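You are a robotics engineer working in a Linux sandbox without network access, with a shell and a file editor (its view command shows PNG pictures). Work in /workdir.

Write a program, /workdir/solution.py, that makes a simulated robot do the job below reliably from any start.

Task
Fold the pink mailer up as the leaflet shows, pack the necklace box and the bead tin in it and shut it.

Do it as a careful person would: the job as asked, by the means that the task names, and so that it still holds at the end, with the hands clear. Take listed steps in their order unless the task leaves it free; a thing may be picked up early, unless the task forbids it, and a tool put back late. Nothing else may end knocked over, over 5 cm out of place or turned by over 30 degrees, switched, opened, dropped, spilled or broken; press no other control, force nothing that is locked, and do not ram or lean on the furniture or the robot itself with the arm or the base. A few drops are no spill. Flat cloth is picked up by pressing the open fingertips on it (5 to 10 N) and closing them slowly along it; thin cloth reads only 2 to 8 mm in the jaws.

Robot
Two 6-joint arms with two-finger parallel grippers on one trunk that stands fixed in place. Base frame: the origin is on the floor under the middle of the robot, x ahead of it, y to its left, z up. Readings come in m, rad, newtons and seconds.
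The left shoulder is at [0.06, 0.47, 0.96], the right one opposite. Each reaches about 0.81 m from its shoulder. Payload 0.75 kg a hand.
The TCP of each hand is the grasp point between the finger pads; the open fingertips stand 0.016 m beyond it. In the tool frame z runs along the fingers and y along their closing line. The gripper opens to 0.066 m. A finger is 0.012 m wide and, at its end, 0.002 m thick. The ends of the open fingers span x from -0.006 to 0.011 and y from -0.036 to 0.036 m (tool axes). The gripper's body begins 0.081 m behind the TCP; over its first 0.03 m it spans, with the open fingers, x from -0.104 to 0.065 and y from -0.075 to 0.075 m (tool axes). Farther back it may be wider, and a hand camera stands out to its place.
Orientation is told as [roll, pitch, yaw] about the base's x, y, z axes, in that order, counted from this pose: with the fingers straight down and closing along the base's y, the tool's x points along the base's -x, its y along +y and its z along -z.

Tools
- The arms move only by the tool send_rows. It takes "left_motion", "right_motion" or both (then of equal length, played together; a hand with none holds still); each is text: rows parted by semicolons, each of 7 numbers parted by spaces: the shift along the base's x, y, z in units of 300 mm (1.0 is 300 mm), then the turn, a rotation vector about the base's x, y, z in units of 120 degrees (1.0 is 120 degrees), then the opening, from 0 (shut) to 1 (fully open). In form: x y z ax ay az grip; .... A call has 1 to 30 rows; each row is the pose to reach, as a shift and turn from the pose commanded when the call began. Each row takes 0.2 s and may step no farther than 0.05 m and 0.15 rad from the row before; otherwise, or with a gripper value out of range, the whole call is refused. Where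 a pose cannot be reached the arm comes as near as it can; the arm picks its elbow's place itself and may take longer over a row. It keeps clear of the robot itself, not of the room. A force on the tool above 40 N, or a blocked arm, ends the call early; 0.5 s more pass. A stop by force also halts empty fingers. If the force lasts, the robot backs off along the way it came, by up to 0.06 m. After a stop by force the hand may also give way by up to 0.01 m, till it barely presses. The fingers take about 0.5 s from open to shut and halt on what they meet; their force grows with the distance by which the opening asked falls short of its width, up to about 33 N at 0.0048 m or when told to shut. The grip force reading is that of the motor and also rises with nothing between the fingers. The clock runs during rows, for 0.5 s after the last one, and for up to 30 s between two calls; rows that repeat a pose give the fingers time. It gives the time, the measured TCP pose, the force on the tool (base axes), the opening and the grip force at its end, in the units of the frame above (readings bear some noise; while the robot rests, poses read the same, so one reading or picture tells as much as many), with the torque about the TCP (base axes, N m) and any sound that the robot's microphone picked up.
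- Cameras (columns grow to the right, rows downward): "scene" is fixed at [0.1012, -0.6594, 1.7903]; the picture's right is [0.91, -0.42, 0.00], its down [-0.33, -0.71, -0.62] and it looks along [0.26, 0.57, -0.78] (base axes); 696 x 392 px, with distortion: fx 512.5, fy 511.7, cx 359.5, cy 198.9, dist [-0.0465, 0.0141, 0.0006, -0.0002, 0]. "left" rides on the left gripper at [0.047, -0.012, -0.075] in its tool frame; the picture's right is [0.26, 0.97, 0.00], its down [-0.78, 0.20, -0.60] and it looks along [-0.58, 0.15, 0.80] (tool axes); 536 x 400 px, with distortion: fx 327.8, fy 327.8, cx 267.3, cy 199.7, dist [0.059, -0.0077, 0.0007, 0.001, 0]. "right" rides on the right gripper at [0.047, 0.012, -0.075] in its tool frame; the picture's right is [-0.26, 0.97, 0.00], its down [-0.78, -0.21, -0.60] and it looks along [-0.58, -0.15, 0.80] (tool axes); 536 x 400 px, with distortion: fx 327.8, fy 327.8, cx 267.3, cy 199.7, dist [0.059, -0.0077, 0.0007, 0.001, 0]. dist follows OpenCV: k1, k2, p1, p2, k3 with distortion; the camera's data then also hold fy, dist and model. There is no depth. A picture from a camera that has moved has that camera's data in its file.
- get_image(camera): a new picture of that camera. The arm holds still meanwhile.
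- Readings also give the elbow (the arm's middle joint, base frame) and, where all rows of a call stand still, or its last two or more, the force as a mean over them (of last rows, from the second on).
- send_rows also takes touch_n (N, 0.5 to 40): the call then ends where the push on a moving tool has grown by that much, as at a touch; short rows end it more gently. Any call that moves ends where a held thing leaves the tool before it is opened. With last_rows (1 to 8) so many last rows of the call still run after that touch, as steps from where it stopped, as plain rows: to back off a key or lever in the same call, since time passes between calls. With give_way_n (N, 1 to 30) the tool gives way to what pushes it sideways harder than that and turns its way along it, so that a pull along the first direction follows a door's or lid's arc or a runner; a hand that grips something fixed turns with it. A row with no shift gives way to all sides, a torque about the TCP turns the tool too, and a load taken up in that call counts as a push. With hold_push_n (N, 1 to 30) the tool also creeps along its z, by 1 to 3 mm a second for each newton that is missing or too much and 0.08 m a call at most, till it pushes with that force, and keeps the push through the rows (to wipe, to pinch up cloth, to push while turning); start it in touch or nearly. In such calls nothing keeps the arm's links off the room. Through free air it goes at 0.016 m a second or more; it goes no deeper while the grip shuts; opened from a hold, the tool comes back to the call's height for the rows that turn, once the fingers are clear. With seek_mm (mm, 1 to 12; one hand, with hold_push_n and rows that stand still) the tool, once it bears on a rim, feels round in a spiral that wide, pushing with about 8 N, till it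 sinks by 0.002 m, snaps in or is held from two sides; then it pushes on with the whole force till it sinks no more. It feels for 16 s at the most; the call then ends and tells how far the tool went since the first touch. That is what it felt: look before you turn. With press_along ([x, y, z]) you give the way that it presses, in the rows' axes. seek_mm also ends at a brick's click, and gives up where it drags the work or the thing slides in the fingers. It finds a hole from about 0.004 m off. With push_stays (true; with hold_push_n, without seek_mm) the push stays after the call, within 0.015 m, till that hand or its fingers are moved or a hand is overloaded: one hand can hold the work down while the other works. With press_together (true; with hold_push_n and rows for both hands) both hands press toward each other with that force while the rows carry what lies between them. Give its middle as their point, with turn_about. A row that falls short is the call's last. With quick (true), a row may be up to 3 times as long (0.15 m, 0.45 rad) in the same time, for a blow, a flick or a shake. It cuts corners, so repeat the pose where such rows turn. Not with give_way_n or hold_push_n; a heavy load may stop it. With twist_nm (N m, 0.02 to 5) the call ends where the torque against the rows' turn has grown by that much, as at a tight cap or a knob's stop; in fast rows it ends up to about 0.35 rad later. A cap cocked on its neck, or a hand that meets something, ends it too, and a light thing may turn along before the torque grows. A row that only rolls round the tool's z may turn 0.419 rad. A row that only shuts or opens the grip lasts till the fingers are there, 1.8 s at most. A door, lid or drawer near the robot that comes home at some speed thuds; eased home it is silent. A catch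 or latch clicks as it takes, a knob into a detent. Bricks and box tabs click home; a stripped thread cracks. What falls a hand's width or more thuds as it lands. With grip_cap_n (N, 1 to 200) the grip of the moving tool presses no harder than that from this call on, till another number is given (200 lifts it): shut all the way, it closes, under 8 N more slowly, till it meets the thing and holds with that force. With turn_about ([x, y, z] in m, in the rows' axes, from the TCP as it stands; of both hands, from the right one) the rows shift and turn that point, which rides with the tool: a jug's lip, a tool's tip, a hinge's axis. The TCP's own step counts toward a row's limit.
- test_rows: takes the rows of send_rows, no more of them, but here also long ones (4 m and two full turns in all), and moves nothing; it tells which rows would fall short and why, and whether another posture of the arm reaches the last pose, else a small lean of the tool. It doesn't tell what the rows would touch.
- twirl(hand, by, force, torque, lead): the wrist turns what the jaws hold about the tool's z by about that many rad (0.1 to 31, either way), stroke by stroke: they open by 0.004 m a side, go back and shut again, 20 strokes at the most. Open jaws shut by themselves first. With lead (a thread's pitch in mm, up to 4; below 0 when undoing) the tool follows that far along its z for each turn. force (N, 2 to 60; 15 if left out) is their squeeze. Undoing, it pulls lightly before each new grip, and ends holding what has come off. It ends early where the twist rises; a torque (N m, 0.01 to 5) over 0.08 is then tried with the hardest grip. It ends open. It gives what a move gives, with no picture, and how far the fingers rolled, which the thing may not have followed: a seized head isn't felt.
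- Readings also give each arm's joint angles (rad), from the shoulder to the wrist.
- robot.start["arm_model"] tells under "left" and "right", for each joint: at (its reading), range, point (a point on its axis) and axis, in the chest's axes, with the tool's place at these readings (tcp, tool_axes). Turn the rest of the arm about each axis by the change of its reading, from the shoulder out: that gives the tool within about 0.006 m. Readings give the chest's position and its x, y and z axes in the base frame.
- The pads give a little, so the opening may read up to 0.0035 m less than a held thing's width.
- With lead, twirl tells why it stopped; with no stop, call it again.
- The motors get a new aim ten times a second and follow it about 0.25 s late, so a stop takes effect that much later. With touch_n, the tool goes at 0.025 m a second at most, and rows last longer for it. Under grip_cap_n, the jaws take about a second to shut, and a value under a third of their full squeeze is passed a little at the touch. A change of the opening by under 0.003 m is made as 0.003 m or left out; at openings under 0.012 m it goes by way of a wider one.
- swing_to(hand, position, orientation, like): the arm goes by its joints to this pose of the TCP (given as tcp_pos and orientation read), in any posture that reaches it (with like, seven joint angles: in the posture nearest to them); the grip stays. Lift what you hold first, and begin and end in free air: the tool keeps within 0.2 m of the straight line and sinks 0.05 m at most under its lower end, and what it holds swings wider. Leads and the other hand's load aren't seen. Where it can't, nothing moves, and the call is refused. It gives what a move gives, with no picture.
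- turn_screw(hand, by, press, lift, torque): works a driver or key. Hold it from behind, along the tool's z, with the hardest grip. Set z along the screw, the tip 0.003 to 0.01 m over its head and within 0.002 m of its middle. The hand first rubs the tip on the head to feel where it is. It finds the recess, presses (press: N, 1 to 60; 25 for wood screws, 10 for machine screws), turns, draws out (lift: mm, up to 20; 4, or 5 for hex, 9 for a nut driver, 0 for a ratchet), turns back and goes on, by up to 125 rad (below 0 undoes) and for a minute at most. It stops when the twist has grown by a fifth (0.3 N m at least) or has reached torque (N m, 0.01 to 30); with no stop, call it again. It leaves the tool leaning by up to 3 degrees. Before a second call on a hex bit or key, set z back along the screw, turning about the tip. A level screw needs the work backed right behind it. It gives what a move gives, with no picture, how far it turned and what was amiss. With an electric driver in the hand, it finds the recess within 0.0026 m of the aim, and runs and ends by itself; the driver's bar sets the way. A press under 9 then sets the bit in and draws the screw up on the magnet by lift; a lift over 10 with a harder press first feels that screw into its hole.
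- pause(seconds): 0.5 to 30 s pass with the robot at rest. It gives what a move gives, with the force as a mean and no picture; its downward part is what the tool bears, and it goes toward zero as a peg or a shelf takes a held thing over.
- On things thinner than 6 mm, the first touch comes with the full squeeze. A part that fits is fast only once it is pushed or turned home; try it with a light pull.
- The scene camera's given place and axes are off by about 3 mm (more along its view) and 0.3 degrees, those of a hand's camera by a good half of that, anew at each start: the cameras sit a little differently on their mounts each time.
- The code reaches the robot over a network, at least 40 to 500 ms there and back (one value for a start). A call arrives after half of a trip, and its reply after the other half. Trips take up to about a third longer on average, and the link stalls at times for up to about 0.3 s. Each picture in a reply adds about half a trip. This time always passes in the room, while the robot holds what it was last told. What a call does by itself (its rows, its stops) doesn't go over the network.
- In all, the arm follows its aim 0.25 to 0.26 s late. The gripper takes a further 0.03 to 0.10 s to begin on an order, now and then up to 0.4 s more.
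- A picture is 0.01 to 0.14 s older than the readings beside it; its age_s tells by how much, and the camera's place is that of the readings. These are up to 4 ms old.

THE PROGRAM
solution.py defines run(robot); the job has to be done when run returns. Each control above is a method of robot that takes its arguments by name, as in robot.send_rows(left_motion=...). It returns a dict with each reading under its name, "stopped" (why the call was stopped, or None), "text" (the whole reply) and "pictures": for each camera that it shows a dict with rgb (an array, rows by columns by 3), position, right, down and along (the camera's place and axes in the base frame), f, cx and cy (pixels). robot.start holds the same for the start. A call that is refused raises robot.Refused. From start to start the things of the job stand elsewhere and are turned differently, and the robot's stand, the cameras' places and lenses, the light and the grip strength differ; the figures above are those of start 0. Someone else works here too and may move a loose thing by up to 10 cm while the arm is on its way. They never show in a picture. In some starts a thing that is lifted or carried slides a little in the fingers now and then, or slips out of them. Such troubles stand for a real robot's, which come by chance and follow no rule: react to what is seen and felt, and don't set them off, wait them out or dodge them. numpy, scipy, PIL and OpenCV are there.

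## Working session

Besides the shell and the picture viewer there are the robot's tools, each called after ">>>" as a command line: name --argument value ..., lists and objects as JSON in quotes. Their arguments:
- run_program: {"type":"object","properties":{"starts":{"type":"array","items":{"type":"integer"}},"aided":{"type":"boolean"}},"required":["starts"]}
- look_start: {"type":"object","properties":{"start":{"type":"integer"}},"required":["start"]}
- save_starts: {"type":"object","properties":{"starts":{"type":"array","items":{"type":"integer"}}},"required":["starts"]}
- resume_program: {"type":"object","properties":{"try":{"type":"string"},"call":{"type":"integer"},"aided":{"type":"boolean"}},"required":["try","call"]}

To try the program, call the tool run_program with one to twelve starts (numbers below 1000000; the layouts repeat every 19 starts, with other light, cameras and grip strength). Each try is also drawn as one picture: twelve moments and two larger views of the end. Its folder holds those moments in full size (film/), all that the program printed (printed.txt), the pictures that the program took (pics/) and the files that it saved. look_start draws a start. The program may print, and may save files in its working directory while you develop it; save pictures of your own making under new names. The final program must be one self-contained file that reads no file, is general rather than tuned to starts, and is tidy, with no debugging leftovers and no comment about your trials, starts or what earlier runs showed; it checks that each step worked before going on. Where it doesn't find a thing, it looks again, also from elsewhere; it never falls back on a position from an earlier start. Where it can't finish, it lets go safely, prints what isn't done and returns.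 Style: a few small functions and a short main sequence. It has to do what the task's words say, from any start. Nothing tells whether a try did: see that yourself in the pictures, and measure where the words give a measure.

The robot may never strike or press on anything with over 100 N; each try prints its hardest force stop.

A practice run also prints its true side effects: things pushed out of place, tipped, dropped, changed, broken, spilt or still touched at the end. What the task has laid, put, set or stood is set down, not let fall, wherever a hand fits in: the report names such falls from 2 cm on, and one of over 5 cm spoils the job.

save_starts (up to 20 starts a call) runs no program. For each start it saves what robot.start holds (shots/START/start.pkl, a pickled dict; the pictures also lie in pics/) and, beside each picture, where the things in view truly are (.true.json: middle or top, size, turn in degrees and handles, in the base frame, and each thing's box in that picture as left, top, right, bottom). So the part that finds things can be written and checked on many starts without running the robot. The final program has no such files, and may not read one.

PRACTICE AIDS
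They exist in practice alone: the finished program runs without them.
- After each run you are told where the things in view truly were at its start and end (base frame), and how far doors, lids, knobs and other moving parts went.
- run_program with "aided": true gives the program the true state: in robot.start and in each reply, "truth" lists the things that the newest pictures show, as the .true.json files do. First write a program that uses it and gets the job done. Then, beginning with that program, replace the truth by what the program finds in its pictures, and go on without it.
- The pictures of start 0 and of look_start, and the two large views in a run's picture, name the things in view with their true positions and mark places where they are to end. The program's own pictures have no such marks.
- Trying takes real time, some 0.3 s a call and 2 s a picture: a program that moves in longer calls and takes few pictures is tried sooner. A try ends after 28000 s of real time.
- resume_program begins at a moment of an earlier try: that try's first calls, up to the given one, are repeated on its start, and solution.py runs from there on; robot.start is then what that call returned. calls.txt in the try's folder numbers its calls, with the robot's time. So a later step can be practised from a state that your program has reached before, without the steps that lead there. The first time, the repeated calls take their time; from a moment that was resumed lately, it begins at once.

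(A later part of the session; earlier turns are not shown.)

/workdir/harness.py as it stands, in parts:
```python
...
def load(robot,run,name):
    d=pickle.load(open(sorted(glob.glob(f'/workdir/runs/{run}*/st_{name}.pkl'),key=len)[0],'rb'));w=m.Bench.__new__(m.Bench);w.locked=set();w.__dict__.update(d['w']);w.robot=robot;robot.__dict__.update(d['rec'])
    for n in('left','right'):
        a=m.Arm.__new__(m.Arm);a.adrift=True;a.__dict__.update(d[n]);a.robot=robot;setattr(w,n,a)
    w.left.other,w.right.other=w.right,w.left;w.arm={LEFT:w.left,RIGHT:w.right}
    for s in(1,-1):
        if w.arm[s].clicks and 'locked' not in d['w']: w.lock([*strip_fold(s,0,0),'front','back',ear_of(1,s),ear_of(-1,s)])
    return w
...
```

```bash
cd /workdir; sed -n 1220,1815p solution.py
```

```text
        w.step_aside(w.right)
        pinch_wall(w, LEFT, 18, places=[place])
        held = inv(w.M) @ arm.aim
        arm.go((arm.aim, None, (0, 0, 0)))
        arm.reach(*[on_table(*p) @ held for p in np.linspace(w.place, place, 9)[1:]], step=12, swing=3)
        arm.bear(6)
        M = arm.pose() @ inv(held)
        w.place = np.r_[M[:2, 3], np.degrees(np.arctan2(M[1, 0], M[0, 0]))]
        w.look(w.right)
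        if holds_wall(arm) and (np.abs(w.place - place) < (25, 25, 10)).all():
            return
        w.step_aside(w.right)
        arm.let_go(0.45)
        w.look(arm)
    raise Unfinished("the mailer is not moved to its work place")


# ------------------------------------------------------------------ front and back walls

def edge_height(w, name, edge):
    return apply(panel_frames(w.fold)[name], (*edge, 0))[2]


def pry(w, arm, name, edge, lifted):
    """Lifts a flat panel with one fingertip against its edge: a little by friction, then ever more from underneath."""
    def tip_at(p, tilt, flip):
        return w.M @ placed(astride(side, tilt, 0, flip), p, fingertip(flip))

    def lifting(share, tilt, flip):
        F = panel_frames({k: share * angle for k, angle in lifted.items()})[name]
        return tip_at(apply(F, edge) + floor * UP, tilt, flip), None, -6 * (w.M @ F)[:3, :3] @ out

    out, edge, floor = np.array([*PANELS[name][1], 0]), np.array([*edge, 0]), 0
    side = out[1]
    flip, = easiest(arm, lambda flip: [lifting(0, 10, flip), lifting(1, 20, flip)], [(1,), (-1,)], w.obstacles(arm, lifted, above=5), JAWS)
    arm.contact = fingertip(flip)
    w.travel(arm, tip_at(edge + 8 * out + 35 * UP, 10, flip), 1)
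    for peak, tilt in ((0.13, 10), (0.5, 10), (1, 20)):
        arm.reach((tip_at(edge + 8 * out + 8 * UP, tilt, flip), None, (0, 0, 0)), within=1.5, step=5)
        arm.go(tip_at(edge + 6 * out - 3 * UP, tilt, flip), step=3)
        floor = arm.tip()[2] - TABLE
        flat, _, push = lifting(0, tilt, flip)
        arm.go((shifted(flat, -3 * UP), None, push), step=2)
        arm.go(shifted(flat, 4 * UP), step=0.5)
        arc = [lifting(share, tilt, flip) for share in np.linspace(0.1, peak, 5)]
        arm.go(*arc, step=3)
        arm.wait(3)
        arm.go(*arc[::-1], shifted(flat, 4 * UP), step=3)
    arm.go((tip_at(edge + 12 * out + 8 * UP, 20, flip), None, (0, 0, 0)), step=8)
    w.fold.update({k: 0.6 * short(12, angle) for k, angle in lifted.items()})
    w.look(arm, *lifted, views=1)


def grip_from_under(w, arm, name, edge, handle, flip):
    """Slides the lower fingertip under a lifted edge and closes the jaws at the handle pose."""
    def way(swivel):
        R = turn(UP, swivel) @ (inv(w.M) @ handle())[:3, :3]
        return [w.M @ placed(R, (edge[0], edge[1] + side * v, z), fingertip(flip)) for v, z in ((14, 30), (10, low), (-14, low))]

    side, low = np.sign(edge[1]), np.clip(0.35 * edge_height(w, name, edge), 4, 8)
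    outside, near, under = way(*easiest(arm, way, product((0, -9, 9, -18, 18)), w.obstacles(arm, [name], above=5), JAWS,
                                        lambda swivel: abs(swivel) / 6))
    arm.contact = fingertip(flip)
    w.travel(arm, outside, 1)
    arm.reach(near)
    arm.go(under, step=5)
    arm.contact = TIP
    arm.go((handle(), 0.15), step=4)


def raise_end_wall(w, end):
    """Folds the front or back wall far over by its left ear, so that it springs back to upright."""
    def handle(wall_angle=0, ear_angle=45):
        return on_card(w.panel(ear, {wall: wall_angle, ear: ear_angle}), (102 * end, 126), slant(35, end, LEFT), -end)

    def fold_over(attempt):
        if w.fold[wall] < 15:
            repeat(f"the {wall} wall's ear is not lifted", lambda: w.fold[ear] > 9,
                   lambda _: pry(w, arm, ear, (82 * end, 152), {ear: 42}), 4)
            grip_from_under(w, arm, ear, (98 * end, 152), handle, -end)
        else:
            w.approach(arm, handle(w.fold[wall], w.fold[ear]), 0.6)
        arm.set_grip(0)
        if arm.gap > 1:
            swing = [(25, 30), (50, 17), (75, 3), (100, -8), (120, -15), (138, -30)]
            for angles in [a for a in swing if a[0] > w.fold[wall]]:
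                arm.go(handle(*angles), step=10)
                arm.learn_lag()
            arm.go((handle(146, -42), None, -6 * UP), (handle(152, -52), None, -10 * UP), (handle(156, -56), None, -14 * UP), step=2)
            arm.wait(14)
            arm.go((handle(138, -30), None, (0, 0, 0)), handle(115, -10), handle(96, 0), handle(94, 30), step=10)
            w.fold.update({wall: 88, ear: 0, ear_of(end, RIGHT): -12})
        arm.let_go(0.7, 60)
        w.look(arm, wall, ear, ear_of(end, RIGHT))

    arm, wall, ear = w.left, WALL[end], ear_of(end, LEFT)
    repeat(f"the {wall} wall is not raised", lambda: w.fold[wall] > 72, fold_over, 3)


def sweep_ear(w, end, side):
    """Draws an ear that has sprung outwards over the flat side wall: one finger holds that down, the other closes."""
    arm, ear = w.arm[side], ear_of(end, side)
    R = max((lean(-90 * side, 40, roll) for roll in (6, -6)), key=lambda R: R[0, 1] * R[2, 1] * end)
    anchor = -np.sign(R[0, 1]) * end
    u = max(15, end * apply(panel_frames(w.fold)[ear], (106 * end, 152 * side, 0))[0] - 56) * end
    arm.contact = fingertip(anchor)
    way = [w.M @ placed(R, (u, v * side, z), arm.contact) for v, z in ((180, 35), (165, 20), (132, 12), (132, 1))]
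    w.travel(arm, way[0], 1)
    arm.reach(way[1])
    arm.go(way[2], step=10)
    arm.go(way[3], step=3)
    arm.bear(5)
    arm.go(*[(arm.aim @ frame(p=anchor * JAWS / 2 * (1 - grip) * ACROSS), grip) for grip in np.linspace(0.91, 0.27, 8)])
    arm.go((shifted(arm.aim, 8 * UP), 0.5, (0, 0, 0)), shifted(arm.aim, 40 * side * w.M[:3, 1] + 60 * UP))
    w.fold[ear] = 10.0
    w.look(arm, ear, WALL[end], views=1)


def ear_way(w, arm, end, side, first, last):
    """Poses in which the shut fingertips push on the ear's outer face: low at first, lest the wall tips in and jams it."""
    ear, options, costs = ear_of(end, side), [], []
    face = panel_points(ear, 5, 0)
    round_lid = [apply(w.panel(name), PANEL_POINTS[name][::3] + depth * UP) for name in ("lid", part("wing", side)) for depth in (6, -40, -90)]
    points = np.vstack([w.obstacles(arm, [ear], above=20), *round_lid])
    for angle in np.linspace(first, last, 17):
        E, R = w.panel(ear, {ear: angle}), w.M[:3, :3] @ LEANS
        normal, u, v = E[:3, 2], np.interp(angle, (20, 95), (80, 101)), np.interp(angle, (60, 100), (140, 136))
        T = placed(R[R[:, :, 2] @ normal > -0.1], apply(E, (u * end, v * side, 0)), TIP)
        room = slack(joints_for(arm.side, T))
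        T = T[room > min(0.05, room.max() - 0.2)]
        for _ in range(6):
            T[:, :3, 3] -= np.outer(short(finger_room(T, apply(E, face[face[:, 0] * end > u - 9])), 1), normal)
        options.append(T)
        costs.append(strain(arm.side, T, points[np.linalg.norm(points - T[0, :3, 3], axis=1) < 260]) + 2 * (1 - T[:, :3, 2] @ normal))
    return cheapest_chain(arm.side, options, costs)


def fold_ear(w, end, side):
    """Pushes an ear far in, so that it springs back to stand along the side. A back ear takes two pushes, round the wing."""
    def push(_):
        repeat(f"the {ear} is not drawn in", lambda: w.fold[ear] > 0, lambda _: sweep_ear(w, end, side))
        arm.contact = TIP
        peak = 100 if end == BACK and w.fold[ear] < 30 else 157 if w.fold[ear] < 65 else 163
        way = ear_way(w, arm, end, side, w.fold[ear] - 16, peak)
        w.approach(arm, way[0], 0)
        arm.go(*way[1:9], step=8)
        arm.learn_lag()
        arm.go(*way[9:], step=8)
        arm.wait(12)
        arm.go(*way[-2:5:-1], backed(way[6], 50), step=10)
        w.fold[ear] = 0.55 * peak
        w.look(arm, ear, WALL[end], *[part("wing", side)] * (end == BACK))

    arm, ear = w.arm[side], ear_of(end, side)
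    repeat(f"the {ear} is not folded in", lambda: w.fold[ear] > 82, push, 5)


def square_wall(w, end):
    """Pulls the front or back wall upright by its folded left ear."""
    def on_ear(angle):
        forwards = 27 + end * np.interp(angle, (w.fold[wall], 96), (-6, 6))
        at = apply(panel_frames({wall: angle, ear: 90})[ear], (94.5 * end, 130, CARD / 2))
        return w.M @ placed(astride(LEFT, 0, forwards, 1), at, TIP)

    def pull(_):
        arm.contact = TIP
        w.approach(arm, on_ear(w.fold[wall]), 0.6)
        arm.set_grip(0)
        arm.go(on_ear(96), step=4)
        arm.go(on_ear(90))
        arm.let_go(0.6, 50)
        w.fold[wall] = 88.0
        w.look(arm, wall, ear)

    arm, wall, ear = w.left, WALL[end], ear_of(end, LEFT)
    good_enough = iter((85, 84, 82, 81, 80))
    repeat(f"the {wall} wall is not upright", lambda: w.fold[wall] > next(good_enough), pull)


# ------------------------------------------------------------------ side walls

def raise_side(w, side):
    """Takes the flat strip of a side wall by its edge and swings it up, as far as the arm reaches."""
    def handle(outer_angle, bend, degrees, flip):
        return on_card(w.panel(inner, strip_fold(side, outer_angle, bend / 2)), (0, 211 * side), slant(degrees, FRONT, side), flip)

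    def way(peak, first_bend, *grasp):
        return [handle(angle, np.interp(angle, (0, 55), (first_bend, 6)), *grasp) for angle in np.linspace(0, peak, 7)]

    arm, (outer, top, inner) = w.arm[side], strip_fold(side, 0, 0)
    repeat("a side wall is not lifted", lambda: edge_height(w, inner, (0, 229 * side)) > 12,
           lambda _: pry(w, arm, inner, (0, 229 * side), strip_fold(side, 26, 12)), 4)
    option = easiest(arm, way, product((85, 74, 64), (45, 55), (0, 12, 24, 36), (1, -1)), w.obstacles(arm, [outer, top, inner], above=5),
                     dislike=lambda peak, first_bend, degrees, flip: (first_bend + degrees / 2 - peak) / 4)
    grip_from_under(w, arm, inner, (0, 229 * side), lambda: way(*option)[0], option[-1])
    arm.set_grip(0)
    if arm.gap > 1:
        poses = way(*option)
        arm.go(*poses[1:], step=10)
        arm.wait(7)
        arm.go(poses[-2], poses[-3], step=10)
        w.fold.update(strip_fold(side, 0.6 * option[0], 10))
    arm.let_go(0.7, 60)
    w.look(arm, outer, top, inner, views=1)


def roll_way(w, side, curled, forwards, flip):
    """One fingertip pushes the strip upright and rolls it in; the other comes down outside, and they close, rising.

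    A strip that is curled already is pushed upright by the outer fingertip.
    """
    def behind(outer, top, v=210, kind="inner"):
        return apply(panel_frames(strip_fold(side, outer, top))[part(kind, side)], (0, v * side, 0))[1:] * (side, 1)

    # each key: v and z of the inner fingertip, tilt, share of the lean towards the lid, gap
    if curled:
        keys = [(*behind(outer, 0, 150, "outer") + (out, 0) + JAWS * turn(UP, -tilt)[:2, 0] * -1, tilt, share, JAWS)
                for outer, out, tilt, share in ((35, 45, 50, 0), (35, 20, 50, 0), (35, 0, 50, 0.1), (50, 0, 44, 0.3), (65, 0, 34, 0.6),
                                                (80, 0, 22, 1), (90, 0, 13, 1))]
    else:
        keys = [(245, 60, 38, 0, 0), (205, 48, 38, 0, 0)] + [(*behind(outer, top), *rest) for outer, top, *rest in (
            (20, 25, 38, 0.15, 0), (45, 25, 32, 0.4, 15), (68, 27, 25, 0.65, 40), (88, 32, 16, 1, JAWS), (90, 42, 10, 1, JAWS))]
    keys += [(*behind(90, top), tilt, 1, gap) for top, tilt, gap in ((50, 8, 60), (58, 5, 55), (66, 2, 48), (72, 0, 42))]
    keys += [(101 - gap, z, 0, 1, gap) for gap, z in ((41, 20), (38, 6), (30, 7), (22, 9), (11, 12))]
    return [(w.M @ placed(astride(side, tilt, share * forwards, flip), (0, v * side, z), fingertip(-flip, gap)), gap / JAWS)
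            for v, z, tilt, share, gap in keys]


def seat_tabs(w, side, forwards, flip):
    """Slides down the shut wall with a light pinch, which draws the inner wall's tabs into their slots."""
    arm = w.arm[side]
    high, low = [w.M @ placed(astride(side, 0, forwards, flip), (0, 95 * side, z), TIP) for z in (23, 13)]
    for force in (11, 14, 17):
        if not arm.clicks:
            arm.set_grip(0.23)
            arm.go(high, step=5)
            arm.set_grip(0, grip_cap_n=force)
            arm.go((low, None, -1.5 * force * UP), step=1.5)
            arm.go((low, None, (0, 0, 0)))


def roll_in(w, side, curled):
    """Rolls the raised strip in over the ears and locks it."""
    arm, strip = w.arm[side], strip_fold(side, 90, 90)
    arm.contact = TIP
    points = w.obstacles(arm, [*strip, ear_of(BACK, side), ear_of(FRONT, side)], above=70)
    option = easiest(arm, lambda *option: roll_way(w, side, curled, *option), product((24, 28, 34, 40), (1, -1)), points, 30)
    way = roll_way(w, side, curled, *option)
    w.travel(arm, *way[0])
    for first, last, step in ((1, 5, 8), (5, 7, 8), (7, 13, 4)):
        arm.go(*way[first:last], step=step)
        arm.learn_lag()
    arm.go(*way[13:], (way[-1][0], 0), step=2)
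    arm.wait(8)
    seat_tabs(w, side, *option)
    arm.let_go(0.45, 95)
    w.fold.update(strip)
    w.look(arm, *strip)


def press_top(w, side, force):
    """Lays the flank of the shut fingers on the wall's top and presses it level."""
    def way(u, forwards, flip):
        return [w.M @ placed(astride(side, 30, forwards, flip), (u, 83 * side, z), TIP) for z in (90, 68, 54)]

    arm = w.arm[side]
    arm.contact = TIP
    points = w.obstacles(arm, list(strip_fold(side, 0, 0)), above=70)
    above, near, low = way(*easiest(arm, way, product((0, -15), (0, 15, 30), (1, -1)), points))
    w.travel(arm, above, 0)
    arm.reach(near)
    arm.go(low, step=3)
    arm.bear(force)
    arm.wait(4)
    arm.let_go(by=40)


def fold_side_wall(w, side, once_raised=lambda: None):
    def lock(_):
        roll_in(w, side, w.fold[top] + w.fold[inner] > 60)
        if w.fold[outer] > 80:
            press_top(w, side, 20)

    arm, (outer, top, inner), name = w.arm[side], strip_fold(side, 0, 0), HAND_NAME[side]
    arm.clicks = 0
    repeat(f"the {name} wall is not raised", lambda: w.fold[outer] > 26, lambda _: raise_side(w, side))
    once_raised()
    repeat(f"the {name} wall's tabs have not clicked", lambda: arm.clicks, lock)
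    w.lock([outer, top, inner, *WALL.values(), ear_of(BACK, side), ear_of(FRONT, side)])


# ------------------------------------------------------------------ packing

SPOT = {BOX: (3, -29), TIN: (10, 33)}


def set_out(w):
    """Leaves the mailer where both hands reach into it, and the hands free."""
    place = free_place(w, (326, 85, 22))
    if w.left.push.any() or (np.abs(w.place - place) > (20, 30, 9)).any():
        carry(w, place)
        w.step_aside(w.right)
        w.left.let_go(0.45, 110)
        w.step_aside(w.left)
        w.look(w.right, views=1)


def is_packed(w, name):
    """Whether the thing lies in the mailer, clear of where the flap and the wings will come down."""
    T = inv(w.M) @ w.things[name]
    u, v, _ = thing_points(name, T if name == BOX else frame(p=T[:3, 3])).T
    return -53 < u.min() and u.max() < 66 and np.abs(v).max() < 77


def set_down(arm, T, on=(0, 0, 0)):
    """Lowers the held thing to a pose and a little further on. If it meets the rim, lifts it again and tells so."""
    arm.go(shifted(T, 50 * UP), step=5)
    if arm.tip()[2] > apply(T, TIP)[2] + 58:
        arm.go(shifted(T, 80 * UP))
        return False
    arm.reach(shifted(T, 15 * UP), step=10)
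    arm.go(shifted(T, on + 7 * UP), shifted(T, on - 2 * UP), step=4)
    return True


def pack_once(w, name):
    """Takes the thing round the lid's wing into the mailer, and tells whether it was held until it stood there."""
    def way(grasp_turn, spot_turn, tilt, roll):
        grasp = placed(lean(0, tilt, roll), (2, 0, 6), TIP)
        A, B = w.things[name] @ frame(turn(UP, grasp_turn)) @ grasp, w.M @ frame(turn(UP, spot_turn), (*SPOT[name], CARD)) @ grasp
        round_wing = B if w.ground(w.where(name)) == CARD else shifted(B, -(200 + SPOT[name][1]) * w.M[:3, 1])
        across = [blend(A, round_wing, t) for t in np.linspace(0, 1, 4)] + [blend(round_wing, B, t) for t in (0.35, 0.7, 1)]
        return [A, *[shifted(T, 80 * UP) for T in across], B]

    def plan():
        turns = ((0, 180), (0,)) if name == BOX else (range(0, 360, 30), (-30, 0, 20, 40))
        return way(*easiest(arm, way, product(*turns, (14, 20, 26, 32), (0, 180)), w.obstacles(arm, [name, BOARD], above=15), 58,
                            lambda grasp_turn, spot_turn, tilt, roll: tilt / 20))

    arm = w.right
    arm.contact = TIP
    w.travel(arm, shifted(plan()[0] @ frame(p=30 * ALONG), 60 * UP), 1)
    sure, hint = w.notice(View(arm), name, w.where(name), 25)
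    if not sure and np.linalg.norm(hint - w.where(name)) > 8:
        return False
    grasp, *across, spot = plan()
    w.travel(arm, shifted(grasp, 25 * UP))
    arm.reach(grasp)
    arm.set_grip(0, grip_cap_n=12)
    if arm.gap > 40:
        arm.reach(*across)
    arrived = arm.gap > 40 and set_down(arm, spot, 6 * (name == BOX) * w.M[:3, 0]) and arm.gap > 40
    if arrived:
        w.things[name] = spot @ inv(grasp) @ w.things[name]
    elif arm.gap > 40:
        arm.reach(*across[::-1])
        set_down(arm, grasp)
    arm.set_grip(min(1, (arm.gap + 8) / JAWS), grip_cap_n=200)
    arm.go(shifted(arm.aim, 80 * UP), step=10)
    return arrived


def pack(w, name):
    """Packs a thing. One that has slipped from the fingers is picked up again, even if it fell into the mailer."""
    w.find(name, w.where(BOARD))
    for _ in range(5):
        set_out(w)
        arrived = pack_once(w, name)
        w.look(w.right, views=1)
        w.find(name, w.where(name), (w.where(BOARD) + w.place[:2]) / 2, w.where(BOARD))
        if arrived and is_packed(w, name):
            return
    if not is_packed(w, name):
        raise Unfinished(f"the {name} is not packed")


# ------------------------------------------------------------------ flap, wings and lid

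def swing_by_grip(w, arm, name, make_pose, options, peak, skip):
    """Grips a panel of the upright lid and swings it about its crease."""
    def way(*option):
        return [make_pose(angle, *option) for angle in np.linspace(w.fold[name], peak, 11)]

    arm.contact = TIP
    poses = way(*easiest(arm, lambda *option: way(*option)[::2], options, w.obstacles(arm, skip, above=20)))
    w.approach(arm, poses[0], 0.6, 60)
    arm.set_grip(0)
    if arm.gap > 1:
        arm.go(*poses[1:])
        arm.wait(10)
        arm.go(*poses[-2:5:-1])
        w.fold[name] += 0.6 * (peak - w.fold[name])
    arm.let_go(0.5, 65)


def fold_flap(w):
    def on_flap(angle, degrees, flip):
        return on_card(w.panel("flap", {"flap": angle, "lid": w.fold["lid"] - 4}), (278, 68), slant(degrees, BACK, LEFT), flip)

    def bend(_):
        swing_by_grip(w, w.left, "flap", on_flap, product((0, 15, 30), (1, -1)), 145, ["flap", "lid", "left_wing"])
        w.fold["left_wing"] = -12.0
        w.look(w.left, "flap", "lid", "left_wing")

    repeat("the flap is not folded", lambda: w.fold["flap"] > 70, bend, 3)


def crimp_way(w, side, peak, tilt, roll):
    """One finger sweeps the wing round while the other passes behind the lid; at the end they squeeze the fold."""
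    way = []
    for angle in np.linspace(w.fold[part("wing", side)] - 18, peak, 13):
        c, s = np.cos(np.radians(angle)), np.sin(np.radians(angle))
        ahead = 30 * s + np.interp(angle, (0, 90, 150), (-6, 0, 3))
        behind = min(ahead, np.interp(angle, (120, peak), (-8, 0)))
        at = apply(w.panel("lid"), (157, side * (86.7 + 30 * c + 2 * s), (ahead + behind) / 2))
        way.append((placed(w.M[:3, :3] @ lean(-90 * side, tilt, roll), at, TIP), (ahead - behind) / JAWS))
    return way


def fold_wing(w, side):
    """Twists a wing clear over the side wall, with the lid held back, then crimps it far over."""
    def on_wing(angle, u, degrees, flip):
        lid = np.interp(angle - w.fold[wing], (0, 15), (w.fold["lid"], -6))
        return on_card(w.panel(wing, {wing: angle, "lid": lid}), (u, 121 * side), slant(degrees, BACK, side), flip)

    def twist(_):
        swing_by_grip(w, arm, wing, on_wing, product((175, 195), (10, 25, 40, 55), (1, -1)), 70, [wing])
        w.look(arm, wing, "lid")

    def crimp(attempt):
        repeat(f"the {wing} is not turned in", lambda: w.fold[wing] > 28, twist, 3)
        option = easiest(arm, lambda *option: crimp_way(w, side, 155, *option)[::4], product((45, 55, 65, 75), (0, 180)),
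                         w.obstacles(arm, [wing, "lid"], above=20), 30, lambda tilt, roll: -tilt / 3)
        way = crimp_way(w, side, 155 + 4 * attempt, *option)
        w.approach(arm, *way[0])
        for k in range(1, len(way), 4):
            arm.go(*way[k:k + 4], step=6)
            arm.learn_lag()
        arm.wait(10)
        arm.go(*way[-2:4:-1], backed(way[5][0], 60), step=10)
        w.fold[wing] = 90.0
        w.look(arm, wing, "lid", "flap")

    arm, wing = w.arm[side], part("wing", side)
    repeat(f"the {wing} is not folded", lambda: w.fold[wing] > 83, crimp, 3)


def wedge_way(w, flip):
    """The jaws sit astride the fold between lid and flap, close it to a wedge and take it down into the box."""
    way, lid, flap = [], w.fold["lid"], w.fold["flap"]
    keys = [(lid, angle, 28) for angle in np.linspace(flap, 120, 5)]
    for lid, flap, depth in keys + [(angle, 120, np.interp(angle, (60, 78), (28, 23))) for angle in np.linspace(lid, 78, 9)[1:]]:
        fold = {"back": 90, "lid": lid, "flap": flap}
        a, ridge = apply(w.panel("lid", fold), [(244 - depth, 0, 0), (244, 0, 0)])
        b = apply(w.panel("flap", fold), (244 + depth, 0, 0))
        y, z = flip * unit(b - a), unit((a + b) / 2 - ridge)
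        way.append((placed(np.array([np.cross(y, z), y, z]).T, (a + b) / 2, TIP), min(1, np.linalg.norm(b - a) / JAWS)))
    return way


def on_lid(w, flip, angle, tilt, gap):
    """One fingertip on the lid near its front, the other ahead of the box."""
    R = max((lean(0, tilt, roll) for roll in (90, -90)), key=lambda R: -flip * R[0, 1])
    at = apply(w.panel("lid", {"back": 90, "lid": angle}), (216, 0, 0))
    return placed(w.M[:3, :3] @ R, at, fingertip(-flip, gap)), gap / JAWS


def shut_lid(w):
    def shut(_):
        flip, = easiest(arm, lambda flip: wedge_way(w, flip), [(1,), (-1,)], w.obstacles(arm, ["flap", "lid", "left_wing", "right_wing"], above=20))
        if w.fold["lid"] < 66:
            way = wedge_way(w, flip)
            if not w.arrive(arm, backed(way[0][0], 50), 1):
                return
            arm.reach(way[0][0])
            arm.go(*way, step=8)
            arm.go(*[on_lid(w, flip, *key) for key in ((78, 32, 36), (79, 22, 46), (80, 15, 58))], step=4, swing=3)
        else:
            w.approach(arm, *on_lid(w, flip, w.fold["lid"] - 5, 15, 60))
        arm.go(*[on_lid(w, flip, angle, 15, 60) for angle in (85, 90, 94)], step=4)
        arm.go((arm.aim, None, -8 * UP))
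        arm.wait(12)
        arm.let_go()
        w.fold.update(lid=90.0, flap=90.0)
        w.look(arm, "lid", "flap")

    arm = w.left
    arm.contact = TIP
    repeat("the lid is not shut", lambda: w.fold["lid"] > 86, shut)


# ------------------------------------------------------------------ the job

def fold_end_wall(w, end):
    def take_hold(attempt):
        if attempt:
            w.right.let_go()
        drag(w, {BACK: (320, 130, 0), FRONT: (422, 130, -3)}[end])
        hold_flat(w, spot)
        w.look(w.left, views=1)

    def held():
        return w.right.push.any() and np.linalg.norm(apply(inv(w.M), w.right.tip())[:2] - spot) < 25

    spot = (25 * end, -200)
    repeat("the blank is not held down", held, take_hold)
    raise_end_wall(w, end)
    if end == BACK:
        w.right.let_go()


def fold_left_side(w):
    for end in (FRONT, BACK):
        fold_ear(w, end, LEFT)
    for end in (BACK, FRONT):
        square_wall(w, end)
    fold_side_wall(w, LEFT)
    pinch_wall(w, LEFT, 18, places=[place_for_right_side(w), (305, 110, 18)])
    w.right.let_go()


def fold_right_side(w):
    def draw_in(attempt):
        """The open hand needs room between the front ear and the robot's stand."""
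        carry(w, place_for_right_side(w, 22 + 10 * attempt))
        sweep_ear(w, FRONT, RIGHT)

    def come_closer():
        if w.place[1] > 150:
            carry(w, free_place(w, (302, 110, 17)))

    repeat("the right front ear is not drawn in", lambda: w.fold[ear_of(FRONT, RIGHT)] > 0, draw_in)
    carry(w, place_for_right_side(w))
    for end in (FRONT, BACK):
        fold_ear(w, end, RIGHT)
    fold_side_wall(w, RIGHT, come_closer)


def pack_things(w):
    set_out(w)
    for name in (BOX, TIN):
        pack(w, name)


def fold_lid_parts(w):
    set_out(w)
    pinch_wall(w, RIGHT, 42, [{"flap": angle} for angle in (0, 40, 80, 120)])
    w.look(w.left, "flap", "lid", "left_wing")
    fold_flap(w)
    fold_wing(w, LEFT)
    w.right.let_go(0.45)
    w.step_aside(w.right)
    pinch_wall(w, LEFT, 42)
    w.look(w.right, "right_wing", "lid")
    fold_wing(w, RIGHT)
    w.step_aside(w.right)
    w.left.let_go(0.45)


def close_up(w):
    w.look(w.left, "lid", "flap")
    shut_lid(w)


STEPS = [("finding the things", survey),
         ("the back wall", lambda w: fold_end_wall(w, BACK)),
         ("the front wall", lambda w: fold_end_wall(w, FRONT)),
         ("the left side", fold_left_side),
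         ("the right side", fold_right_side),
         ("packing", pack_things),
         ("the flap and the wings", fold_lid_parts),
         ("shutting the lid", close_up)]


def clear_hands(w):
    for arm in (w.right, w.left):
        if arm.grip < 0.3 or arm.push.any():
            arm.let_go(0.45)
    for arm in (w.right, w.left):
        w.step_aside(arm)


def run(robot):
    w = Bench(robot)
    for k, (_, step) in enumerate(STEPS):
        try:
            step(w)
        except (Unfinished, robot.Refused) as trouble:
            print(f"Stopped: {trouble}. Not done: {', '.join(name for name, _ in STEPS[k:])}.")
            break
    else:
        print("The mailer is folded, packed and shut.")
    try:
        clear_hands(w)
    except (Unfinished, robot.Refused) as trouble:
        print(f"The hands are not clear: {trouble}.")
```

```bash
cd /workdir; python3 - <<'E'
import pickle
for d,rng in (('083_start89',range(158,168)),('083_start578658',range(58,70))):
    C=pickle.load(open(f'runs/{d}/calls.pkl','rb'))
    print(d,type(C),len(C))
    print(type(C[0]), C[0] if len(str(C[0]))<300 else str(C[0])[:600])
    break
E
cat runs/080_start925906/printed.txt; ls runs/080_start925906; grep -c . runs/080_start925906/calls.txt; grep -v -E 'send_rows$|get_image$|pause$|swing_to$' runs/080_start925906/calls.txt | head
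```

```text
083_start89 <class 'tuple'> 4
<class 'int'> 1
The mailer is folded, packed and shut.
calls.txt
film
film.png
pics
printed.txt
solution.py
1001
```

```bash
cd /workdir; python3 - <<'E'
import pickle,numpy as np
C=pickle.load(open('runs/083_start89/calls.pkl','rb'))
for c in C:
    print(type(c), len(c) if hasattr(c,'__len__') else c)
E
sed -n 1,80p harness.py
```

```text
<class 'int'> 1
<class 'str'> 8
<class 'dict'> 4
<class 'dict'> 21
"""Development harness: runs main.py with logging against the truth, saved states and optional truth override."""
import sys,os,pickle,time,traceback,shutil,glob,copy
import numpy as np
import main as m
from main import *
np.set_printoptions(precision=1,suppress=True,linewidth=220)
NAME={'back wall':'back','front wall':'front','lid':'lid','tuck flap':'flap'}
for a in('left','right'): NAME.update({f'{a} {x}':f'{a}_{y}' for x,y in(('back ear','back_ear'),('front ear','front_ear'),('outer wall','outer'),('wall top','top'),('inner wall','inner'),('lid wing','wing'))})
def sh(n): return n.replace('left_','L').replace('right_','R').replace('front_ear','fe').replace('back_ear','be').replace('outer','o').replace('inner','i').replace('top','t').replace('wing','w')
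OUT=None
def log(*a):
    print(*a,file=OUT,flush=True)
class Rec:
    def __init__(s,robot):
        s.r=robot;s.start=robot.start;s.n=0;s.t=0;s.fold={};s.when={};s.place=None;s.things={};s.tilt=0;s.f=open('calls.pkl','wb');s.take(robot.start)
    def take(s,r):
        s.t=r.get('time',s.t)
        if not r.get('pictures'): return
        for t in r.get('truth',[]):
            n=t['name']
            if n=='pink mailer': s.place=np.array([t['centre'][0]*1e3,t['centre'][1]*1e3,(t['yaw']+270)%360-180]);s.tilt=t['tilt'];s.when['M']=s.n
            elif n[12:] in NAME: s.fold[NAME[n[12:]]]=t['now'];s.when[NAME[n[12:]]]=s.n
            elif n in(BOX,TIN,'blue bead board'):
                k=BOARD if 'board' in n else n;s.things[k]=on_table(t['centre'][0]*1e3,t['centre'][1]*1e3,t['yaw']+90,t['foot_top_z'][0]*1e3-TABLE);s.when[k]=s.n
    def __getattr__(s,name):
        if name=='Refused': return s.r.Refused
        def call(**kw):
            s.n+=1;r=getattr(s.r,name)(**kw);s.take(r)
            pickle.dump((s.n,name,kw,{k:v for k,v in r.items() if k not in('pictures','text')}),s.f);s.f.flush()
            ex=[l[:150] for l in r.get('text','').split('\n') if l and not l.startswith(('time','left_','right_','chest','left joints','right joints','stops so','truth'))]
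            if ex and name!='get_image': log('   !!',s.n,ex)
            return r
        return call
def pack_view(v): return dict(side=v.arm.side,mount=v.arm.mount,lens=v.lens,q=v.q,sight=v.sight>.5)
class Obj: pass
def unpack_view(d):
    v=m.View.__new__(m.View);v.arm=Obj();v.arm.side=d['side'];v.arm.mount=d['mount'];v.lens=d['lens'];v.q=d['q'];v.sight=d['sight'].astype('f4');v.prepare();return v
def records(pattern,kind=None):
    for d in sorted(glob.glob(f'/workdir/runs/{pattern}/views.pkl') or glob.glob(f'/workdir/runs/{pattern}*/views.pkl')):
        f=open(d,'rb')
        while 1:
            try: r=pickle.load(f)
            except EOFError: break
            r['run']=d.split('/')[-2]
            if kind in(None,r['kind']): yield r
def save(w,name):
    r=w.robot;d={k:v for k,v in w.__dict__.items() if k not in('robot','left','right','arm')}
    pickle.dump(dict(w=d,rec={k:getattr(r,k) for k in('n','fold','when','place','things')},**{a.name:{k:v for k,v in a.__dict__.items() if k not in('robot','other')} for a in(w.left,w.right)}),open(f'st_{name}.pkl','wb'))
def load(robot,run,name):
    d=pickle.load(open(sorted(glob.glob(f'/workdir/runs/{run}*/st_{name}.pkl'),key=len)[0],'rb'));w=m.Bench.__new__(m.Bench);w.locked=set();w.__dict__.update(d['w']);w.robot=robot;robot.__dict__.update(d['rec'])
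    for n in('left','right'):
        a=m.Arm.__new__(m.Arm);a.adrift=True;a.__dict__.update(d[n]);a.robot=robot;setattr(w,n,a)
    w.left.other,w.right.other=w.right,w.left;w.arm={LEFT:w.left,RIGHT:w.right}
    for s in(1,-1):
        if w.arm[s].clicks and 'locked' not in d['w']: w.lock([*strip_fold(s,0,0),'front','back',ear_of(1,s),ear_of(-1,s)])
    return w
FIX=[]
def hook(override,scene):
    vf=open('views.pkl','wb');measure,notice=m.Bench.measure,m.Bench.notice
    def my_measure(w,views,names=(),*a,**k):
        r=w.robot;rec=dict(kind='mailer',n=r.n,state=w.state,names=names,a=a,k=k,trim=w.trim,trim_cov=w.trim_cov,views=[pack_view(v) for v in views],extra={q:copy.copy(getattr(w,q,None)) for q in('locked','things')})
        n0=getattr(views[0],'n',r.n);t=time.process_time();out=measure(w,views,names,*a,**k);t=time.process_time()-t
        if r.place is not None:
            if scene and any(r.when.get(c,-1)<n0 for c in['M',*names]): r.get_image(camera='scene')
            fresh=[c for c in CREASES if r.when.get(c,-1)>=n0];rec.update(place=r.place.copy(),fold=dict(r.fold),fresh=fresh,tilt=r.tilt,got=w.state)
            e=w.place-r.place;bad=[c for c in fresh if abs(w.fold[c]-r.fold[c])>(6 if c in names and c[-3:]!='top' and c[-5:]!='inner' else 15)];far=np.abs(e).max()>10
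            show=[c for c in CREASES if c in names and len(names)<9 or c in bad]
            log(f'   see #{r.n} {views[0].arm.name[0]}{len(views)} M{r.place[0]:.0f},{r.place[1]:.0f},{r.place[2]:.0f}'+(f' tilt{r.tilt}' if r.tilt else '')+(f' plan{(rec["state"][:3]-r.place).round()}' if np.abs(rec['state'][:3]-r.place).max()>4 else '')+f' e{e}'+'*'*int(far),' '.join(f'{sh(c)}:{r.fold.get(c,np.nan):.0f}{"" if c in fresh else "?"}({w.fold[c]:.0f}){"*"*(c in bad)}' for c in show),'' if out else 'AGAIN')
            if out and (far or bad): FIX.append(r.n)
            if override and out:
                if far: w.place=r.place.copy()
                w.fold.update({c:r.fold[c] for c in bad})
        else: log(f'   see #{r.n} {w.place}',' '.join(f'{sh(c)}:{w.fold[c]:.0f}' for c in names),getattr(w,'note',''))
        pickle.dump(rec,vf);vf.flush();save(w,r.n);return out
    def my_notice(w,view,name,centre,radius):
        r=w.robot;rec=dict(kind='thing',n=r.n,view=pack_view(view),name=name,centre=centre,radius=radius,trim=w.trim,true=r.things.get(name),M=w.M);pickle.dump(rec,vf);vf.flush()
        ok,hint=notice(w,view,name,centre,radius);T=r.things.get(name)
        log(f'   spot #{r.n} {name} {ok}',T[:3,3] if T is not None else '',*([w.things[name][:3,3]-T[:3,3],round((np.degrees(turn_between(T,w.things[name])[2])+90)%180-90)] if ok and T is not None else []))
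        return ok,hint
    m.Bench.measure,m.Bench.notice=my_measure,my_notice
```

```bash
cd /workdir; python3 - <<'E'
import pickle,numpy as np
def calls(d):
    f=open(f'runs/{d}/calls.pkl','rb')
    while 1:
        try: yield pickle.load(f)
        except EOFError: return
for d,rng in (('083_start89',range(155,170)),('083_start578658',range(58,72))):
    print(d)
    for n,name,kw,r in calls(d):
        if n in rng and name=='send_rows':
            s='left' if 'left_motion' in kw else 'right'
            rows=kw[s+'_motion'].split(';')
            last=[float(x) for x in rows[-1].split()]
            print(n,s,len(rows),np.round(np.array(last[:3])*300,1),np.round(np.array(last[3:6])*120,1),last[6],'|',np.round(np.array(r[s+'_tcp_pos'])*1e3,1),r[s+'_wrist_force'],r[s+'_joint angles'],(r['stopped'] or '')[:40])
E
```

```text
083_start89
155 right 6 [19.5 30.  63.3] [ 7.6 -4.1 -1.5] 0.9 | [343.7  93.7 759.8] [0.3, -0.4, -4.2] [1.052, 0.916, 0.0, 1.269, 0.435, 0.394, -0.826] 
156 right 5 [ -4.9 -49.3  49.3] [-0.9  0.5 -0.5] 0.9 | [336.5  53.7 815.7] [5.2, 10.9, -4.7] [1.023, 0.691, 0.0, 1.501, 0.492, 0.398, -0.899] 
157 left 30 [  38.    -7.3 -174.7] [  12.7  -39.4 -106.7] 1.0 | [295.3 325.3 813.8] [2.8, -0.3, 3.3] [0.333, 0.077, 0.0, 2.487, 0.623, 0.539, -1.74] 
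158 left 1 [0.7 4.2 0.2] [0.1 0.7 1.1] 1.0 | [293.9 327.6 813.5] [-1.3, -0.3, 1.8] [0.326, 0.077, 0.0, 2.489, 0.611, 0.55, -1.728] 
159 left 1 [ 2.7 -5.6  1.8] [-0.2 -1.2 -1.1] 1.0 | [295.1 327.1 813.4] [-3.6, 2.2, 3.2] [0.328, 0.077, 0.0, 2.489, 0.616, 0.541, -1.73] 
161 left 4 [ -4.9   0.8 -51.3] [ 0.1  0.8 -0.3] 0.0 | [294.1 325.6 764.7] [2.7, 0.6, 4.7] [0.333, 0.267, 0.0, 2.506, 0.915, 0.387, -2.063] 
162 left 4 [  2.5  -2.1 -10.1] [-0.3 -0.  -0.2] 0.0 | [292.4 324.6 760.1] [-0.2, 0.6, 0.2] [0.328, 0.29, 0.0, 2.506, 0.974, 0.391, -2.129] stopped in row 4 (left hand): the force 
163 left 4 [-10.8   2.8  -7.6] [ 1.1  1.4 -0.7] 0.0 | [292.3 324.7 759.7] [2.0, 1.2, 19.8] [0.332, 0.29, 0.0, 2.508, 0.981, 0.384, -2.135] 
164 left 17 [127.9  33.4   3.2] [ 0.3 -1.9 -4.5] 0.0 | [401.6 351.2 758.9] [-13.6, -0.6, 14.1] [0.155, 0.475, 0.0, 2.093, 0.572, 0.641, -1.974] 
165 left 6 [ -3.4 -11.6  61.1] [-0.7 -0.1 -1.5] 0.0 | [399.8 351.5 806.7] [-0.9, 1.4, -5.8] [0.155, 0.344, 0.0, 2.084, 0.482, 0.771, -1.859] 
166 left 14 [  1.4  22.6 178.6] [32.6  3.7  9.4] 1.0 | [407.2 373.4 990.9] [-9.0, 5.0, -4.0] [0.374, 0.131, 0.0, 1.658, -0.183, 1.52, -1.089] 
167 left 1 [3.4 6.9 0.5] [ 0.2 -0.1  0.6] 1.0 | [408.4 375.6 991.7] [-9.7, 2.7, -3.0] [0.37, 0.133, 0.0, 1.655, -0.192, 1.524, -1.089] 
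168 left 1 [ 1.3 -1.2 -0.5] [-0.4 -0.1 -0.1] 1.0 | [410.3 375.4 991. ] [-7.6, 1.4, -2.1] [0.368, 0.138, 0.0, 1.649, -0.19, 1.524, -1.089] 
083_start578658
58 left 1 [ 1.9  3.5 -2.2] [ 0.1 -0.2  1. ] 1.0 | [282.1 334.4 814.5] [1.2, -2.0, 3.5] [0.353, 0.0, 0.0, 2.595, 0.67, 0.419, -1.513] 
60 left 4 [ -2.3   0.8 -49.9] [ 0.1  0.4 -0.5] 0.0 | [278.7 335.2 764.5] [0.0, -1.4, 3.1] [0.353, 0.22, 0.0, 2.616, 1.187, 0.281, -2.07] 
61 left 1 [ 5.7 -3.8  2. ] [-0.8 -0.5 -0.2] 0.0 | [280.5 334.8 763.6] [-7.2, 1.6, 1.8] [0.344, 0.229, 0.0, 2.611, 1.206, 0.288, -2.103] 
62 left 1 [ 0.8 -5.   4.8] [-0.3 -0.7 -0.6] 0.0 | [280.5 332.4 764.8] [-1.0, 2.0, -4.7] [0.351, 0.223, 0.0, 2.606, 1.169, 0.293, -2.053] 
63 left 4 [ -1.7   2.4 -15. ] [0.5 0.4 0.2] 0.0 | [285.6 329.2 760.1] [-13.9, 6.8, 28.8] [0.351, 0.255, 0.0, 2.606, 1.382, 0.279, -2.276] 
64 left 4 [-10.7   6.3  -0.1] [ 1.3  1.3 -0.3] 0.0 | [283.8 331.  760.2] [5.3, -3.7, 10.0] [0.356, 0.25, 0.0, 2.604, 1.307, 0.274, -2.192] 
65 left 24 [ 12.1 180.3   2.5] [  0.4  -1.2 -17. ] 0.0 | [285.  433.3 759.1] [3.7, 3.1, -0.7] [-0.134, 0.255, 0.0, 2.602, 0.904, 0.438, -2.452] stopped in row 17 (left hand): the force
66 left 6 [ 5.4 -1.6 52.1] [-0.4 -1.3  0. ] 0.0 | [284.  428.  807.8] [-2.6, -0.5, -6.5] [-0.12, 0.037, 0.0, 2.597, 0.646, 0.606, -2.15] 
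67 left 19 [ 29.2  -2.4 104.8] [40.6 17.9 17.5] 1.0 | [316.4 429.  913.8] [-7.2, 3.9, -0.6] [0.339, 0.044, 0.0, 2.098, -0.241, 1.374, -0.724] 
68 left 1 [3.6 6.  5. ] [ 0.4 -1.7  1.2] 1.0 | [318.9 431.8 915.6] [-2.0, -1.6, -4.9] [0.335, 0.044, 0.0, 2.091, -0.255, 1.377, -0.705] 
69 left 1 [-4.5  4.5 -2.4] [1.1 0.3 0.3] 1.0 | [319.6 434.7 915.8] [7.9, -4.6, 0.1] [0.333, 0.04, 0.0, 2.098, -0.267, 1.372, -0.691] 
70 left 1 [3.3 0.5 2.1] [ 0.6 -0.8 -0.3] 1.0 | [320.8 437.4 916. ] [5.4, -2.2, -2.4] [0.332, 0.04, 0.0, 2.098, -0.281, 1.37, -0.681] 
```

```bash
cd /workdir; python3 - <<'E'
import random,glob
random.seed(2914)
used={int(d.split('start')[1]) for d in glob.glob('runs/*_start*') if d.split('start')[1].isdigit()}
out=[]
for lay in (13,1,15,17,0,3,4,5,6,7,11,12):
    while 1:
        n=random.randrange(1000,1000000)
        if n%19==lay and n not in used: out.append(n);break
print(out)
E
cmp solution.py main.py && echo ready; df -h /workdir | tail -1
```

```text
[796360, 796405, 571516, 161764, 409849, 82007, 705322, 875810, 578138, 236557, 875664, 242927]
ready
/dev/vda        252G   15G   67G  18% /
```

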